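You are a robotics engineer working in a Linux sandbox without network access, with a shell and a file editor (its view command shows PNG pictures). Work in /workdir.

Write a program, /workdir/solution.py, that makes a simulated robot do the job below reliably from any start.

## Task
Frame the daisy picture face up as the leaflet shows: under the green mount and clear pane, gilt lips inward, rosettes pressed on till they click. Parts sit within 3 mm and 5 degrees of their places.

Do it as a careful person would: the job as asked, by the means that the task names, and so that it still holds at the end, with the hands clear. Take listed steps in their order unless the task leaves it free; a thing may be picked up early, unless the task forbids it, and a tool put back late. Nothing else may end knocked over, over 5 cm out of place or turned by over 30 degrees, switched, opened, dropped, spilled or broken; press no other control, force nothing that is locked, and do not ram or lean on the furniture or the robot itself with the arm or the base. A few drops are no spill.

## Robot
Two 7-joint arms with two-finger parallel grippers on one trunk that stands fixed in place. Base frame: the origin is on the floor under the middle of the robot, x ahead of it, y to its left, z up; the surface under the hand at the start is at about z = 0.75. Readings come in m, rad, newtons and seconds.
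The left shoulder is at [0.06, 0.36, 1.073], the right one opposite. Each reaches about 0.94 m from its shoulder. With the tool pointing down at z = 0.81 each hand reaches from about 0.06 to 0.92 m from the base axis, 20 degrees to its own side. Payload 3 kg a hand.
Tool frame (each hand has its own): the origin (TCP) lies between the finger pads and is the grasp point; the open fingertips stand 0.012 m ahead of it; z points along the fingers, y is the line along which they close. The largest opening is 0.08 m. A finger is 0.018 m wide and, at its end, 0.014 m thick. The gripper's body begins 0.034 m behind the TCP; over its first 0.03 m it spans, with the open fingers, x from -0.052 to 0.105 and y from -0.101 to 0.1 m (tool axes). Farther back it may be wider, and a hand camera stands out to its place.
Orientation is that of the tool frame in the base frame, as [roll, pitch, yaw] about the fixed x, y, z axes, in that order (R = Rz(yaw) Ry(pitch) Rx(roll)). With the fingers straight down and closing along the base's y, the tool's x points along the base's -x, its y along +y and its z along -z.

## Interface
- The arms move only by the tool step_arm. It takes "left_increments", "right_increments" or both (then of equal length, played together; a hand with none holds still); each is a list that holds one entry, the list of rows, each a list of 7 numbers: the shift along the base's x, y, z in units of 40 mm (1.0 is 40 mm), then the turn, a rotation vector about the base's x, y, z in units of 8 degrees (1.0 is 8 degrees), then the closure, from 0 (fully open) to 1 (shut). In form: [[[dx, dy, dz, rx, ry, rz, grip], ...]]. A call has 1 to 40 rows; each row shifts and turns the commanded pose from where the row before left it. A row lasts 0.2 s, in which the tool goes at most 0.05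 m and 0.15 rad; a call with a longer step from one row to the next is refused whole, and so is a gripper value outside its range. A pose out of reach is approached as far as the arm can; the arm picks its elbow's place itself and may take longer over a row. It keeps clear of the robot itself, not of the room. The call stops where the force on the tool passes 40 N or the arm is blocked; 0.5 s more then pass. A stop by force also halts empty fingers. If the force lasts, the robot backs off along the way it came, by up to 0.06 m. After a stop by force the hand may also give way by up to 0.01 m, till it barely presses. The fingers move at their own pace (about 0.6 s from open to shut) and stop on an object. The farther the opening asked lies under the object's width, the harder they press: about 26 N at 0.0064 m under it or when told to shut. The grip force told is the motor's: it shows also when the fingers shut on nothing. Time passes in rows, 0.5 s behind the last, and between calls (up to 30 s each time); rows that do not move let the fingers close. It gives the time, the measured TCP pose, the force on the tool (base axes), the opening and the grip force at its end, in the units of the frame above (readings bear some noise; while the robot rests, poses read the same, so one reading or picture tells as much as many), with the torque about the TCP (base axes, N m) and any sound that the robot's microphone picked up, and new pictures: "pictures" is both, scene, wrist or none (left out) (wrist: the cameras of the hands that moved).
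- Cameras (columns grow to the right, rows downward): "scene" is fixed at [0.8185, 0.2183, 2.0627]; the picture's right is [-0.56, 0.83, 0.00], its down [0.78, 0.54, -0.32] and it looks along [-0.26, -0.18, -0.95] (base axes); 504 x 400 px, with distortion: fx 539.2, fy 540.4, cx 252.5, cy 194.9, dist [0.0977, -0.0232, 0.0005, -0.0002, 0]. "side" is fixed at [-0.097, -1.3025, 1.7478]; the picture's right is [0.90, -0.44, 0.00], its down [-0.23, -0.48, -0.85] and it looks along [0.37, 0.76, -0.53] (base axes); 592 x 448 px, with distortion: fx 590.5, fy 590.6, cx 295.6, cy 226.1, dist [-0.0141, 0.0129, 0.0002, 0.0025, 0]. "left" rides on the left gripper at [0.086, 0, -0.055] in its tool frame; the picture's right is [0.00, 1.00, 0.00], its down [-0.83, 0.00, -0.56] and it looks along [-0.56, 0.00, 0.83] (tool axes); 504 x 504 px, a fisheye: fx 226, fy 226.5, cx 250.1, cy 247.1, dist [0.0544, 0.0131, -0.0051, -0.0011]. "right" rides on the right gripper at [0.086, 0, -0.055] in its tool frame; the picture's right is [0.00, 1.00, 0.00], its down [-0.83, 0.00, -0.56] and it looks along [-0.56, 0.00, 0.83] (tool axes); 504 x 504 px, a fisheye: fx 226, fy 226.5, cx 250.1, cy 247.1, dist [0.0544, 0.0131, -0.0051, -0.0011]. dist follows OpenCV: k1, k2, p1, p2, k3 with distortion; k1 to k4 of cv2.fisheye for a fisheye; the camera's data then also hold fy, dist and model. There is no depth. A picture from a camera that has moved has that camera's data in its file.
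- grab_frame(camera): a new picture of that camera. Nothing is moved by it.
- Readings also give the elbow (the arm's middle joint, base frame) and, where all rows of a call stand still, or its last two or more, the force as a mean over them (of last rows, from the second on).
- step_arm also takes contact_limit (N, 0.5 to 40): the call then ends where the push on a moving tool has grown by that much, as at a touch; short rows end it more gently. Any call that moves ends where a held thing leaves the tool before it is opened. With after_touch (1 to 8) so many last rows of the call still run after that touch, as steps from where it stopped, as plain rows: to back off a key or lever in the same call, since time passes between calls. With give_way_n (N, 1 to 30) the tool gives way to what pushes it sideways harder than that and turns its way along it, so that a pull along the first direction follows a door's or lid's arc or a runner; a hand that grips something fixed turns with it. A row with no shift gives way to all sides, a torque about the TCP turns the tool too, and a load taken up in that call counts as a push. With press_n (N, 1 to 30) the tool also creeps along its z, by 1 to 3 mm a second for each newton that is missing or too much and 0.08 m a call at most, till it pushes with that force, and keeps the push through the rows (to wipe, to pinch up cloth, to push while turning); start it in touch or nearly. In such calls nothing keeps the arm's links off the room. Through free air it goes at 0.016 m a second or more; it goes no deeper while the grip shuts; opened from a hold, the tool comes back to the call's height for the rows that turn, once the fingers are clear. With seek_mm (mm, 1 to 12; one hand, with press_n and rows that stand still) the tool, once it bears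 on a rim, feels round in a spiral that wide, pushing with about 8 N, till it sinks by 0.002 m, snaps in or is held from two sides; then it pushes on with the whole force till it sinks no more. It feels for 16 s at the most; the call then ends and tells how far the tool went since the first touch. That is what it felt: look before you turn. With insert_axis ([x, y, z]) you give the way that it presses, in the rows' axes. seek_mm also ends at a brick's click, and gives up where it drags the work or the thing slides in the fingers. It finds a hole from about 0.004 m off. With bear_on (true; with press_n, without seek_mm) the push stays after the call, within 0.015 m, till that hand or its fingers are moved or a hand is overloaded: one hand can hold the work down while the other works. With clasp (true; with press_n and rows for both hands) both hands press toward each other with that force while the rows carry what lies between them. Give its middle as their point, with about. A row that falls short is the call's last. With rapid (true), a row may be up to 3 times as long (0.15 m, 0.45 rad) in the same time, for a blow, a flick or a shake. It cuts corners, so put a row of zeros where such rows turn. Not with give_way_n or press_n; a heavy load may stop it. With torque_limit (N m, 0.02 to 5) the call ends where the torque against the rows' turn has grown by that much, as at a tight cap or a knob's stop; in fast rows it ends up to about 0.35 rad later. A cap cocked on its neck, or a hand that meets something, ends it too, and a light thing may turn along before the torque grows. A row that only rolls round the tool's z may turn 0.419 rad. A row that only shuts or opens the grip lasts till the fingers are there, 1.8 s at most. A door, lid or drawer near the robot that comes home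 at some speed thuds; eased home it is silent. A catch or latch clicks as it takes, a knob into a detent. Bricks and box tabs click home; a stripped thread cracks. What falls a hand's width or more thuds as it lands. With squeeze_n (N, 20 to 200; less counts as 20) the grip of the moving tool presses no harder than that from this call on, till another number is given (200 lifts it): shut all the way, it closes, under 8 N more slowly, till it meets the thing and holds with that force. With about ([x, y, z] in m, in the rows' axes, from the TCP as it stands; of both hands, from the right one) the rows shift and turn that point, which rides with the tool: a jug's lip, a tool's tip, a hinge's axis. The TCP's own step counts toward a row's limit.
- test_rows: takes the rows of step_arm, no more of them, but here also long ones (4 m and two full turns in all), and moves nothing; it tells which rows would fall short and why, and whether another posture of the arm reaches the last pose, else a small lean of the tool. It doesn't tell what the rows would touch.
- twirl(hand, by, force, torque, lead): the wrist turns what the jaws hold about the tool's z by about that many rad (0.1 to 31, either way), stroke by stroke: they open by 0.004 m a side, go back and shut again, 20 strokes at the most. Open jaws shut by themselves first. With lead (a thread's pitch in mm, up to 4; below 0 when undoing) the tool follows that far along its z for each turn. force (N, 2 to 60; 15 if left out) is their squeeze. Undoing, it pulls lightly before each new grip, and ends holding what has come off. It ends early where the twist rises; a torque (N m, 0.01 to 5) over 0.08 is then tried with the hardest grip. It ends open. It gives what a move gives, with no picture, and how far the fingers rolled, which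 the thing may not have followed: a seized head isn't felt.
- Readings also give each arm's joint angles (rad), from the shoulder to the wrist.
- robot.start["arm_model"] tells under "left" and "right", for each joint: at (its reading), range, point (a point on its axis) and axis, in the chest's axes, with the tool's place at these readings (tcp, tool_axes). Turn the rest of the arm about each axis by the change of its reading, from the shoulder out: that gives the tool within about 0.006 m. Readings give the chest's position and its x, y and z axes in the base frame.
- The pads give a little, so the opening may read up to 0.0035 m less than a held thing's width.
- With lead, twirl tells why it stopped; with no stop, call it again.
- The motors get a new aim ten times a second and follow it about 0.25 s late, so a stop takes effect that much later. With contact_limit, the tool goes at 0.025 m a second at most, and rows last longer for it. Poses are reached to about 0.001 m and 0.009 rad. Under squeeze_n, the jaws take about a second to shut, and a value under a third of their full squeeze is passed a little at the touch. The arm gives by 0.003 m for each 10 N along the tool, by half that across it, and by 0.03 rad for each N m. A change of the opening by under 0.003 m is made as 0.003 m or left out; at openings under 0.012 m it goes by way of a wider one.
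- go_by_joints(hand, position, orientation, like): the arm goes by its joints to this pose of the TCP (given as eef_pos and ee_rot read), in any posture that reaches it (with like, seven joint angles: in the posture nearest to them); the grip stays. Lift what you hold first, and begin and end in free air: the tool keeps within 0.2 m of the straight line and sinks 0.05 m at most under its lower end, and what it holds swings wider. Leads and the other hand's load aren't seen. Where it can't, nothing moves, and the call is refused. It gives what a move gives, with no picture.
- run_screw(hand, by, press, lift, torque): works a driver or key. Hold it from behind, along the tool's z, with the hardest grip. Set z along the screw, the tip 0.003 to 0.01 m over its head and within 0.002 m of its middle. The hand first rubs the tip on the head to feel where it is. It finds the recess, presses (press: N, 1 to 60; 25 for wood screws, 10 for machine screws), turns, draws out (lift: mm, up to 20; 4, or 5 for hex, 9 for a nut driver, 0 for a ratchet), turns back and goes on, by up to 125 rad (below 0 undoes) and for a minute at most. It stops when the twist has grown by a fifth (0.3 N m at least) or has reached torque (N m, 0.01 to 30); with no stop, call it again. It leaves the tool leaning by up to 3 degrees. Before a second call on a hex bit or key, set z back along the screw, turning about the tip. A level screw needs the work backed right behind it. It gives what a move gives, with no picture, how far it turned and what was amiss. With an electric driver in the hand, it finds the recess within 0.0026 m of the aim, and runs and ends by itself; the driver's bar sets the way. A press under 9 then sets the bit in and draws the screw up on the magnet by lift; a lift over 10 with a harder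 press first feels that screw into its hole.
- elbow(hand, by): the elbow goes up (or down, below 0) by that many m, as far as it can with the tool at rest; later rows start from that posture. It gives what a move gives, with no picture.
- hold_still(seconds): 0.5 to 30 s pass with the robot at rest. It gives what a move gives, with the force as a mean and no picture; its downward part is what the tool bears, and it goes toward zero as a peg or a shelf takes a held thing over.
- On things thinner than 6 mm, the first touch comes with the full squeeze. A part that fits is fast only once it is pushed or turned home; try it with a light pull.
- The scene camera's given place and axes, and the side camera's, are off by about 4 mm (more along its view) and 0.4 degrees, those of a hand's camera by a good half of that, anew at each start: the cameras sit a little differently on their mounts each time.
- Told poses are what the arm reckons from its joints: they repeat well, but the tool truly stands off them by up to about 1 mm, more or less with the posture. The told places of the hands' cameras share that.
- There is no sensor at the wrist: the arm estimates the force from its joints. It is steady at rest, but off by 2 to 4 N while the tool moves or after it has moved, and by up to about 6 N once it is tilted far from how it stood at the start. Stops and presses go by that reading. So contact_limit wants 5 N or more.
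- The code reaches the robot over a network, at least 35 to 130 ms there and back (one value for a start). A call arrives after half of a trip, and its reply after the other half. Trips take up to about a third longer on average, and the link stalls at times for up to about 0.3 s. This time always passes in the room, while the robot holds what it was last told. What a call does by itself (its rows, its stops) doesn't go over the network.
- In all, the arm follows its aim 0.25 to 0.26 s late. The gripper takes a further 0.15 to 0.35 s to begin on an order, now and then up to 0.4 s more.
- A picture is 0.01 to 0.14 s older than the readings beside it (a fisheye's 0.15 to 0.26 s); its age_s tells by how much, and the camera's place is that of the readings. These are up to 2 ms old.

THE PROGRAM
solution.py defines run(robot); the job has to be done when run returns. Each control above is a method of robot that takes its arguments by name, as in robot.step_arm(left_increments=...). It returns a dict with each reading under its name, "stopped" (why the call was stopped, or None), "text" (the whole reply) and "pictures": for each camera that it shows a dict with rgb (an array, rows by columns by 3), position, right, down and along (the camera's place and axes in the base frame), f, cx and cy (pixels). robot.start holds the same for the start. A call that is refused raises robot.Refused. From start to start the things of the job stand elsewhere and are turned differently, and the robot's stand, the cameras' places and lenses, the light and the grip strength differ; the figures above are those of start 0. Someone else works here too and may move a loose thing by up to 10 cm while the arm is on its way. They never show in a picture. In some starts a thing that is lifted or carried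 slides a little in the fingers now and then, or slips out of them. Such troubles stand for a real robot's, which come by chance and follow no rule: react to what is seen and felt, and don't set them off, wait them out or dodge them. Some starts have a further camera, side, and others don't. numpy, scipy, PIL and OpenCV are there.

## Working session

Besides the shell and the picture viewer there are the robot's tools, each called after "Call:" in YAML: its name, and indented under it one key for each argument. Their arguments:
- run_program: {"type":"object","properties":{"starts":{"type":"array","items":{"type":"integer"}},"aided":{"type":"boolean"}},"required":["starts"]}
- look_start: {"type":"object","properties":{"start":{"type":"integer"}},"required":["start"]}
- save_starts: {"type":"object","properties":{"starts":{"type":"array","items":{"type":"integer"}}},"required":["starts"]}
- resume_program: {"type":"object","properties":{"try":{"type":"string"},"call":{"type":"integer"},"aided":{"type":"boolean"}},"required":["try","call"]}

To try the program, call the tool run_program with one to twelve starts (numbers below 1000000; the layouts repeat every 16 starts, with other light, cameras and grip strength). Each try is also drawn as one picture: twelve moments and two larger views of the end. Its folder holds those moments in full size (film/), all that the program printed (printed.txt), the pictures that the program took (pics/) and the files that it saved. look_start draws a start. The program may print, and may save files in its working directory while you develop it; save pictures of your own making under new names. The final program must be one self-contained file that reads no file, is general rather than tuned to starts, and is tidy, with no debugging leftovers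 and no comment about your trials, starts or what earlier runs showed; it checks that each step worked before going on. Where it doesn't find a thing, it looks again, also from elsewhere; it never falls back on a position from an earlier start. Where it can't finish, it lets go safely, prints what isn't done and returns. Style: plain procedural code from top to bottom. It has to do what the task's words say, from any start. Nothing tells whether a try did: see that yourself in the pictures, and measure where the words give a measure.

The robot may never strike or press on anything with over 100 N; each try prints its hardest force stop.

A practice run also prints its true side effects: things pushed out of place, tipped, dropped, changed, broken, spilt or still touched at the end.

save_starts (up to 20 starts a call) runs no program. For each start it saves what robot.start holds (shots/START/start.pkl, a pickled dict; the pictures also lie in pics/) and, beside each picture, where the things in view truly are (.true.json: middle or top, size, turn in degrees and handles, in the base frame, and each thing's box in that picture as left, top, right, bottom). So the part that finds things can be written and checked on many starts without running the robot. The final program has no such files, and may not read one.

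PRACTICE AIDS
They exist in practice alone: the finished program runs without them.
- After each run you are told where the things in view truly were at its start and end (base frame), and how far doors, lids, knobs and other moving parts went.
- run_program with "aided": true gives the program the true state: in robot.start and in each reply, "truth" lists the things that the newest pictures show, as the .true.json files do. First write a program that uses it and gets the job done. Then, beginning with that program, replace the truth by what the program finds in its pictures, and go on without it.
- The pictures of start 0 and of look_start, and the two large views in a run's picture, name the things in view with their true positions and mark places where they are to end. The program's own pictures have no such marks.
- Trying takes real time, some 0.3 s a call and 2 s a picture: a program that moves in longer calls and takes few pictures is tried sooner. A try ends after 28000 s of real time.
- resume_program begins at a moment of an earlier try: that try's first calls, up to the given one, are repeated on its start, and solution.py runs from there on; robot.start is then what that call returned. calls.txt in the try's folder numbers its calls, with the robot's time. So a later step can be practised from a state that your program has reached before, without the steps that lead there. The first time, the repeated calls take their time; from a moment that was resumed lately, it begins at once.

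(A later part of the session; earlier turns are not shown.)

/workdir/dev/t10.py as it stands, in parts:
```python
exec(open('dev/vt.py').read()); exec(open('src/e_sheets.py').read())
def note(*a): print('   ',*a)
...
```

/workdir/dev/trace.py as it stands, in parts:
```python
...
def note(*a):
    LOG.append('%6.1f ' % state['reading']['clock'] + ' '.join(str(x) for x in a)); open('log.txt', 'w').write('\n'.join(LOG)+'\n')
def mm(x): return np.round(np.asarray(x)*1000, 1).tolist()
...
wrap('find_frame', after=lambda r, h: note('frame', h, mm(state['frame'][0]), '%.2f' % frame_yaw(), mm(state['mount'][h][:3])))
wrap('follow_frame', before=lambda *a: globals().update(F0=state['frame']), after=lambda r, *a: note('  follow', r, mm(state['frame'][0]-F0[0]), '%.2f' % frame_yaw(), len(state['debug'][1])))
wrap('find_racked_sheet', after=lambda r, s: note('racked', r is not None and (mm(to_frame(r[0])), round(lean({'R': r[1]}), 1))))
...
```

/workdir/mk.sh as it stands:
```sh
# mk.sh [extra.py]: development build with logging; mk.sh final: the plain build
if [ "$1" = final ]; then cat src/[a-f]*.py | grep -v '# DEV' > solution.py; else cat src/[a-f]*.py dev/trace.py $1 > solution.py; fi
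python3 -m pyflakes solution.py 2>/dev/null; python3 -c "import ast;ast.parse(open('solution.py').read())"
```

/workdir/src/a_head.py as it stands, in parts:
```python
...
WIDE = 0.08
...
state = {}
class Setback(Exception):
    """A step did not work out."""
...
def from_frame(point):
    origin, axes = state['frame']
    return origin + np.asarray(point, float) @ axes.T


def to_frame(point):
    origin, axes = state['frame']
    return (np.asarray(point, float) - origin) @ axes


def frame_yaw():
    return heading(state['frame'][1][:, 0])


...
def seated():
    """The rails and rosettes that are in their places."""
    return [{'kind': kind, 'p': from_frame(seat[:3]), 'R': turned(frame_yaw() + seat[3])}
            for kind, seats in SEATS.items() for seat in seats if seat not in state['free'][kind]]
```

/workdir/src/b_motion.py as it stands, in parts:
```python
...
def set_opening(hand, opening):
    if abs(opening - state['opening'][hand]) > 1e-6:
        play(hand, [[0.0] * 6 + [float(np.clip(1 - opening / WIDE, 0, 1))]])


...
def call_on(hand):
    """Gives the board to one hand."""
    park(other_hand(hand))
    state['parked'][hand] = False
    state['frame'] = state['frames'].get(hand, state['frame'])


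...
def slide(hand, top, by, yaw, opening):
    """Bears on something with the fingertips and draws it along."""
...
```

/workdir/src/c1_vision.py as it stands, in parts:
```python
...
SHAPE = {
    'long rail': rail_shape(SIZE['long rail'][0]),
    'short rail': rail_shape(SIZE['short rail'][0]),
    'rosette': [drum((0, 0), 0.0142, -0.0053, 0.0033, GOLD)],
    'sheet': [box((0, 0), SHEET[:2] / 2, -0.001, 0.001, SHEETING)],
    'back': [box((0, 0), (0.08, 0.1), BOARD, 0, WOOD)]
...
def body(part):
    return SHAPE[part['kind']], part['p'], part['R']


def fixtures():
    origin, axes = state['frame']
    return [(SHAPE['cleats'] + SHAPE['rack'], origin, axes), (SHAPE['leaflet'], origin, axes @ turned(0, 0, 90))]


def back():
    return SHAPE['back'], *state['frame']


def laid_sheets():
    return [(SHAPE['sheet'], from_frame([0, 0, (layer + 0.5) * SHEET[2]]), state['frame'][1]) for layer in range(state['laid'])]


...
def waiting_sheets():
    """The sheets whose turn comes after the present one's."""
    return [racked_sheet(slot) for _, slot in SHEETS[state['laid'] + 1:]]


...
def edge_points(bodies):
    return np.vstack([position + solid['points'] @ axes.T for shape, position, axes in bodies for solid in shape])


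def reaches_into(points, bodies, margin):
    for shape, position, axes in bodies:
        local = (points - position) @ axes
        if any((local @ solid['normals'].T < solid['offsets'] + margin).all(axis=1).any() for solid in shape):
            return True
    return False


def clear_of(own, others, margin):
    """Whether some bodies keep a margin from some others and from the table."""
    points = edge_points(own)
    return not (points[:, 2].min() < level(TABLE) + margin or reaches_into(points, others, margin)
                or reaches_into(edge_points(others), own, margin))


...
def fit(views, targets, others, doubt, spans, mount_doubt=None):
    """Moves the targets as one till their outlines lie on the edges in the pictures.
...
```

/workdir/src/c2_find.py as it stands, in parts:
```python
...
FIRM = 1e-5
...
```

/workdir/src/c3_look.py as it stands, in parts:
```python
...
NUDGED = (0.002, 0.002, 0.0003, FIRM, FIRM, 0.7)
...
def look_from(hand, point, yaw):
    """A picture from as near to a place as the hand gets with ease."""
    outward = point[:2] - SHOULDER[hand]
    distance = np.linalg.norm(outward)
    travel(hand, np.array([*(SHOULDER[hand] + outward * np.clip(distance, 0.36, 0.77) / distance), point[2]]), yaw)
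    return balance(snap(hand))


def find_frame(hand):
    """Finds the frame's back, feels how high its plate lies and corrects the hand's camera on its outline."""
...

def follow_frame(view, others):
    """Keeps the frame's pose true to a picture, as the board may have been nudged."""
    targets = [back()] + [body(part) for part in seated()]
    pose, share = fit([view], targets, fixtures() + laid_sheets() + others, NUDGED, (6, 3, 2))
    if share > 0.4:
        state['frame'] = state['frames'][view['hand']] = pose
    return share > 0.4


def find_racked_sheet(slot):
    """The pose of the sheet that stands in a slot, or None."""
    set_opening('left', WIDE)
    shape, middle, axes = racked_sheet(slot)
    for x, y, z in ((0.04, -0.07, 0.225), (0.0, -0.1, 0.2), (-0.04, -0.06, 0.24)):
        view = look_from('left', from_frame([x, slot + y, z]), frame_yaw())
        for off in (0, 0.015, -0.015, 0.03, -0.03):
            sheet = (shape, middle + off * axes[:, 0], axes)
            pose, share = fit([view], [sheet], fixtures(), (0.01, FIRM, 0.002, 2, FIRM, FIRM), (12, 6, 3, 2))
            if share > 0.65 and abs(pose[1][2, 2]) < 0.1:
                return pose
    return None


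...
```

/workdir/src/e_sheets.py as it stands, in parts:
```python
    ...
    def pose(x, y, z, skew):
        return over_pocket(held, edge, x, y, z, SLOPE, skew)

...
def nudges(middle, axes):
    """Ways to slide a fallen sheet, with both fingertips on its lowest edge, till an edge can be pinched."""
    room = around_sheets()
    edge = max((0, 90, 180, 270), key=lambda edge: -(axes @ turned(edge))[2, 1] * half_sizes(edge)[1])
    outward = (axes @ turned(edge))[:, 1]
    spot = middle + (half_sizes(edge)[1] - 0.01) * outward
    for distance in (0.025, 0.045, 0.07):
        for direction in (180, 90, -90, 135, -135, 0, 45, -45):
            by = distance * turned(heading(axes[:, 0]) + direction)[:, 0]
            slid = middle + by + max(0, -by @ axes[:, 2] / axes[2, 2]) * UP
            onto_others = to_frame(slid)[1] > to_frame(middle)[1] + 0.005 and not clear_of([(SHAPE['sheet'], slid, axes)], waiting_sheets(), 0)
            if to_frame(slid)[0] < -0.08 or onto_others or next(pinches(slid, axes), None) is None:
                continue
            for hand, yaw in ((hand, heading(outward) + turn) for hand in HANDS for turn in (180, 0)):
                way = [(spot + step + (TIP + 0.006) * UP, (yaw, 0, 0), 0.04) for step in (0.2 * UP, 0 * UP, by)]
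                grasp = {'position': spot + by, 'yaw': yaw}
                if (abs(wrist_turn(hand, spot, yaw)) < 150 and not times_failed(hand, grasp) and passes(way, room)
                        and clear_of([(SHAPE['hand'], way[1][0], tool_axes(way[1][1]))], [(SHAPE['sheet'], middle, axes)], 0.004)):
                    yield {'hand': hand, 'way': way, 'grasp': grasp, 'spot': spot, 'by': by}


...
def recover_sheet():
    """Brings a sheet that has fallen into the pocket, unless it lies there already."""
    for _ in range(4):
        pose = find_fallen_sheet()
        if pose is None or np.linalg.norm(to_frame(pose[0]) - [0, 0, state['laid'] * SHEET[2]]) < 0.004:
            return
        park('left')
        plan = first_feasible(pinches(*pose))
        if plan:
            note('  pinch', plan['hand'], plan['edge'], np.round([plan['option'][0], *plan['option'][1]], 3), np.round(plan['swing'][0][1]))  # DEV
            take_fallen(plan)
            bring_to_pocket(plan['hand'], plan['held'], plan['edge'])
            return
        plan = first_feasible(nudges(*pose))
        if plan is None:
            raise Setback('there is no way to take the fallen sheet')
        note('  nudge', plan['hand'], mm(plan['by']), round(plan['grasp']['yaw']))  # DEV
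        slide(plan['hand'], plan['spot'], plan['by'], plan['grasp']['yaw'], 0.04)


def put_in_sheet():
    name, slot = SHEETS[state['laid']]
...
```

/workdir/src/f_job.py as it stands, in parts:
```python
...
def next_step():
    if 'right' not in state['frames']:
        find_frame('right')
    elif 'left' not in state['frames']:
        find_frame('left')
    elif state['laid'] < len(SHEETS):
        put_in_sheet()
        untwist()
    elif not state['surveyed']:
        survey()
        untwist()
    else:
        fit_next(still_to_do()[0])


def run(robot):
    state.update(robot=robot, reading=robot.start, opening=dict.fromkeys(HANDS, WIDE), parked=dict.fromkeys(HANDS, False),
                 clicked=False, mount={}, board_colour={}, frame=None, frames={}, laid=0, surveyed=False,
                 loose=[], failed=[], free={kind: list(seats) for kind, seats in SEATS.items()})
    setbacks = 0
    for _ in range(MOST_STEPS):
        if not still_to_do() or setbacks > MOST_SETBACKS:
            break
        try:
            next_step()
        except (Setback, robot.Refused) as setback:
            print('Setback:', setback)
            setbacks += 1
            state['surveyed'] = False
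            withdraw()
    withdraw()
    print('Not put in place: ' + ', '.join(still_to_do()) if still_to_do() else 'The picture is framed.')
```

```bash
cd /workdir && cat dev/mont.py; ls runs/020_start0 runs/020_start0/pics runs/020_start0/film; sed -n '/DROPPED/,$p' runs/020_start3/log.txt; sed -n '/DROPPED/,$p' runs/020_start13/log.txt | tail -12; cat runs/020_start0/calls.txt | sed -n '55,145p' | cut -c1-160 | head -60
```

```text
import sys,cv2,pickle,numpy as np
# usage: mont.py out scale cols crop files...
out,scale,cols=sys.argv[1],float(sys.argv[2]),int(sys.argv[3])
crop=None if sys.argv[4]=='-' else [int(x) for x in sys.argv[4].split(',')]
ims=[]
for f in sys.argv[5:]:
    im=pickle.load(open(f,'rb'))['pic']['rgb'][:,:,::-1] if f.endswith('pkl') else cv2.imread(f)
    if crop: im=im[crop[1]:crop[3],crop[0]:crop[2]]
    ims.append(cv2.resize(np.ascontiguousarray(im),None,fx=scale,fy=scale,interpolation=cv2.INTER_CUBIC if scale>1 else cv2.INTER_AREA))
H=max(i.shape[0] for i in ims);W=max(i.shape[1] for i in ims)
ims=[cv2.copyMakeBorder(i,0,H-i.shape[0],0,W-i.shape[1],0) for i in ims]
while len(ims)%cols: ims.append(np.zeros_like(ims[0]))
cv2.imwrite(out,np.vstack([np.hstack(ims[i:i+cols]) for i in range(0,len(ims),cols)]))
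runs/020_start0:
000_find_frame.pkl
001_find_frame.pkl
002_find_frame.pkl
003_find_frame.pkl
004_find_frame.pkl
005_find_frame.pkl
006_find_frame.pkl
007_find_frame.pkl
008_find_racked_sheet.pkl
009_find_racked_sheet.pkl
010_find_racked_sheet.pkl
011_find_racked_sheet.pkl
012_find_fallen_sheet.pkl
013_find_fallen_sheet.pkl
014_find_fallen_sheet.pkl
015_find_racked_sheet.pkl
016_find_racked_sheet.pkl
017_find_racked_sheet.pkl
018_find_fallen_sheet.pkl
019_find_fallen_sheet.pkl
020_find_fallen_sheet.pkl
021_find_fallen_sheet.pkl
022_find_fallen_sheet.pkl
023_find_fallen_sheet.pkl
024_find_racked_sheet.pkl
025_find_racked_sheet.pkl
026_find_racked_sheet.pkl
027_find_fallen_sheet.pkl
028_find_fallen_sheet.pkl
029_find_fallen_sheet.pkl
calls.txt
film
film.png
log.txt
pics
printed.txt
solution.py

runs/020_start0/film:
00_0s.png
01_17s.png
02_38s.png
03_54s.png
04_76s.png
05_94s.png
06_111s.png
07_142s.png
08_172s.png
09_236s.png
10_282s.png
11_315s.png

runs/020_start0/pics:
000_left.json
000_left.png
000_right.json
000_right.png
000_scene.json
000_scene.png
000_side.json
000_side.png
006_right.json
006_right.png
010_right.json
010_right.png
014_right.json
014_right.png
018_right.json
018_right.png
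030_left.json
030_left.png
034_left.json
034_left.png
038_left.json
038_left.png
042_left.json
042_left.png
052_left.json
052_left.png
071_left.json
071_left.png
075_left.json
075_left.png
079_left.json
079_left.png
082_left.json
082_left.png
086_left.json
086_left.png
089_left.json
089_left.png
105_left.json
105_left.png
108_left.json
108_left.png
111_left.json
111_left.png
115_left.json
115_left.png
118_left.json
118_left.png
121_left.json
121_left.png
135_left.json
135_left.png
138_left.json
138_left.png
142_left.json
142_left.png
156_left.json
156_left.png
159_left.json
159_left.png
162_left.json
162_left.png
166_left.json
166_left.png
169_left.json
169_left.png
172_left.json
172_left.png
 455.8   fallen 0.89 0.72 [-10.2, 193.6, 40.4] [-15.2  -0.1  32.7]
 464.6   nudge left [-39.1, -22.3, -0.0] 75
 481.7    touch slide [-0.5, -0.8, 16.8] [-0.3, 0.2, 1.1]
 498.8   felt -2.0
 507.1   felt -2.0
 507.1 RAISE next_step Setback('the picture does not lie flat in the pocket')
 523.6 racked False
 534.5   fallen 0.87 0.73 [-28.6, 181.9, 40.6] [-13.7  -0.2  33. ]
 543.6   pinch right 90 [9.0e+01 2.5e-02 1.0e+00 5.6e+01 1.8e-02] [ 76. -33. -34.]
 556.3    touch take_fallen [-5.7, -3.2, 6.4] [-0.7, -1.3, 0.1]
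 560.3 RAISE next_step Setback('the fingers did not get hold of the fallen sheet')
 565.1 END ['picture', 'mount', 'pane', 'long rail', 'long rail', 'short rail', 'short rail', 'rosette', 'rosette', 'rosette', 'rosette']
55 105.1 s grab_frame
56 107.0 s step_arm
57 108.1 s hold_still
58 108.2 s grab_frame
59 110.1 s step_arm
60 111.2 s hold_still
61 111.4 s grab_frame
62 114.1 s step_arm
63 115.2 s hold_still
64 115.3 s grab_frame
65 117.4 s step_arm
66 118.5 s hold_still
67 118.7 s grab_frame
68 121.3 s step_arm
69 122.5 s hold_still
70 122.6 s grab_frame
71 132.9 s step_arm
72 134.6 s test_rows
73 139.3 s step_arm
74 142.1 s step_arm
75 145.9 s step_arm
76 147.8 s step_arm
77 149.0 s step_arm
78 152.6 s step_arm
79 156.9 s step_arm
80 161.7 s step_arm
81 162.8 s hold_still
82 162.9 s grab_frame
83 164.8 s step_arm
84 165.9 s hold_still
85 166.1 s grab_frame
86 168.0 s step_arm
87 169.2 s hold_still
88 169.3 s grab_frame
89 172.0 s step_arm
90 173.1 s hold_still
91 173.2 s grab_frame
92 175.3 s step_arm
93 176.4 s hold_still
94 176.6 s grab_frame
95 179.2 s step_arm
96 180.4 s hold_still
97 180.5 s grab_frame
98 190.5 s step_arm
99 220.7 s test_rows
100 222.7 s step_arm
101 227.4 s step_arm
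102 231.6 s step_arm
103 235.8 s step_arm
104 237.0 s step_arm
105 238.3 s step_arm
106 241.9 s step_arm
107 243.1 s hold_still
108 243.2 s grab_frame
109 245.3 s step_arm
110 246.4 s hold_still
111 246.6 s grab_frame
112 248.6 s step_arm
113 249.7 s hold_still
114 249.8 s grab_frame
```

```bash
cd /workdir && python3 dev/mont.py pics/m20.png 0.8 4 - runs/020_start0/014*.pkl runs/020_start0/020*.pkl runs/020_start0/029*.pkl $(ls runs/020_start2/*fallen*.pkl | sed -n '3p;9p') $(ls runs/020_start1/*fallen*.pkl | sed -n '3p;6p;9p') $(ls runs/020_start14/*fallen*.pkl | sed -n '3p;6p') $(ls runs/020_start15/*fallen*.pkl | sed -n '3p;6p'); grep -n "DROP\|CASE\|felt\|fallen\|RECOV" runs/020_start3/log.txt
```

```text
1:   0.0 CASE [1.0, 32.0]
2:  29.9   felt 0.6
4:  67.2   felt -0.6
10: 129.4   felt 0.2
11: 137.1   felt 0.1
18: 181.8   fallen 0.94 0.90 [-5.8, 170.1, 100.0] [  0.6  -0.3 -68.5]
20: 203.5    free take_fallen [-0.3, -0.1, -0.2] [-0.2, 0.1, -0.1]
25: 257.1   felt -0.1
26: 264.9   felt -0.3
28: 269.0 RECOVERED
```

View /workdir/pics/m20.png

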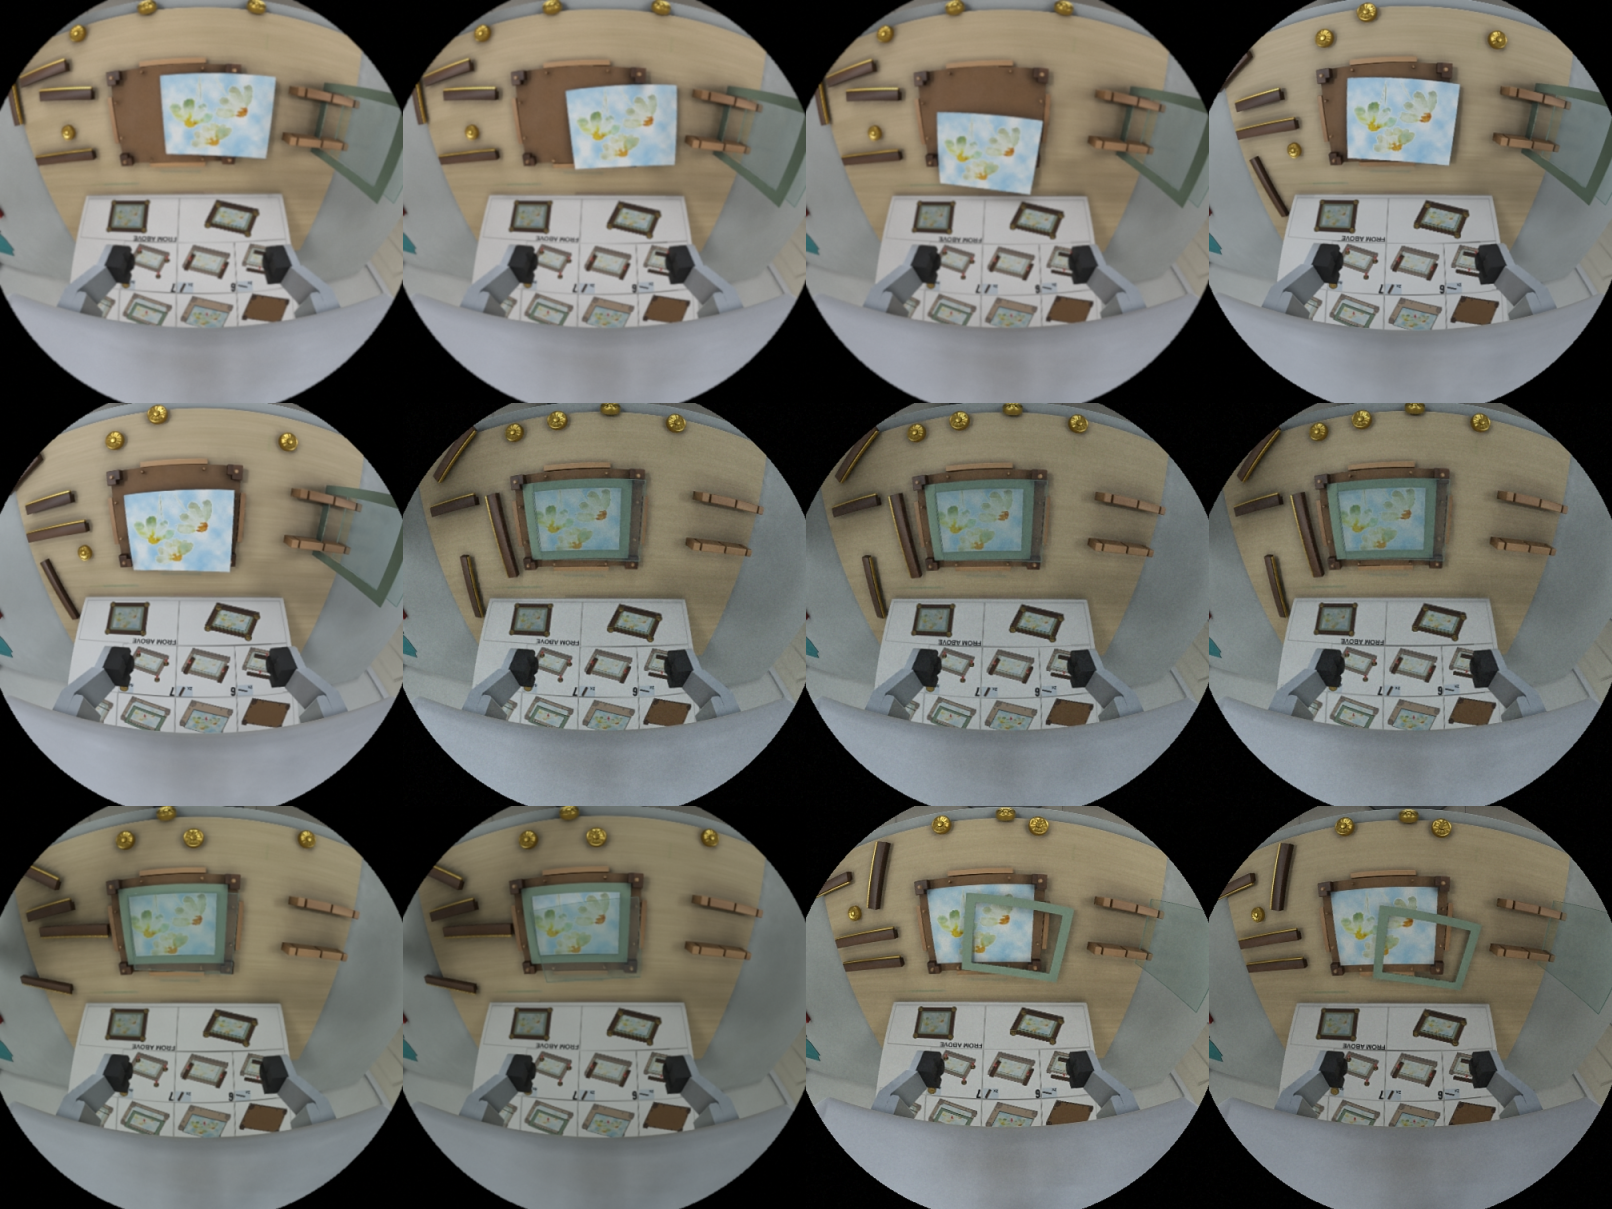

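```bash
cd /workdir && python3 - <<'EOF'
def sub(f,a,b):
    s=open(f).read(); assert s.count(a)==1,(f,a,s.count(a)); open(f,'w').write(s.replace(a,b))
sub('src/e_sheets.py',"""            onto_others = to_frame(slid)[1] > to_frame(middle)[1] + 0.005 and not clear_of([(SHAPE['sheet'], slid, axes)], waiting_sheets(), 0)
""","""            onto_others = (to_frame(slid)[1] > to_frame(middle)[1] + 0.005
                           and reaches_into(edge_points([(SHAPE['sheet'], slid, axes)]), waiting_sheets(), 0.003))
""")
sub('src/e_sheets.py',"""        slide(plan['hand'], plan['spot'], plan['by'], plan['grasp']['yaw'], 0.04)
""","""        slide(plan['hand'], plan['spot'], plan['by'], plan['grasp']['yaw'], 0.04)
        check_frame()
    raise Setback('the fallen sheet does not slide to where it can be taken')
""")
s=open('src/c3_look.py').read()
a=s.index('def follow_frame'); b=s.index('def find_racked_sheet')
s=s[:a]+'''def follow_frame(view, others, doubt=NUDGED, spans=(6, 3, 2)):
    """Keeps the frame's pose true to a picture, as the board may have been nudged."""
    targets = [back()] + [body(part) for part in seated()]
    (origin, axes), share = fit([view], targets, fixtures() + laid_sheets() + others, doubt, spans)
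    if share > 0.4:
        by, turn = origin - state['frame'][0], axes @ state['frame'][1].T
        state['frames'] = {hand: (pose[0] + by, turn @ pose[1]) for hand, pose in state['frames'].items()}
        state['frame'] = origin, axes


def check_frame():
    """Looks at the frame from above, in case the board has been pushed."""
    call_on('left')
    set_opening('left', WIDE)
    for height in (0.2, 0.11):
        follow_frame(look_from('left', from_frame([0.02, 0, height]), frame_yaw()), [], (0.01, 0.01, FIRM, FIRM, FIRM, 2), (14, 7, 3, 2))


'''+s[b:]
open('src/c3_look.py','w').write(s)
sub('src/f_job.py',"""        find_frame('left')
""","""        find_frame('left')
    elif state['upset']:
        check_frame()
        state.update(upset=False, surveyed=False)
""")
sub('src/f_job.py',"            state['surveyed'] = False\n","            state['upset'] = True\n")
sub('src/f_job.py',"laid=0, surveyed=False,","laid=0, surveyed=False, upset=False,")
sub('dev/trace.py',"note('  follow', r, mm(","note('  follow', mm(")
EOF
sh mk.sh
```

```text
(no output)
```

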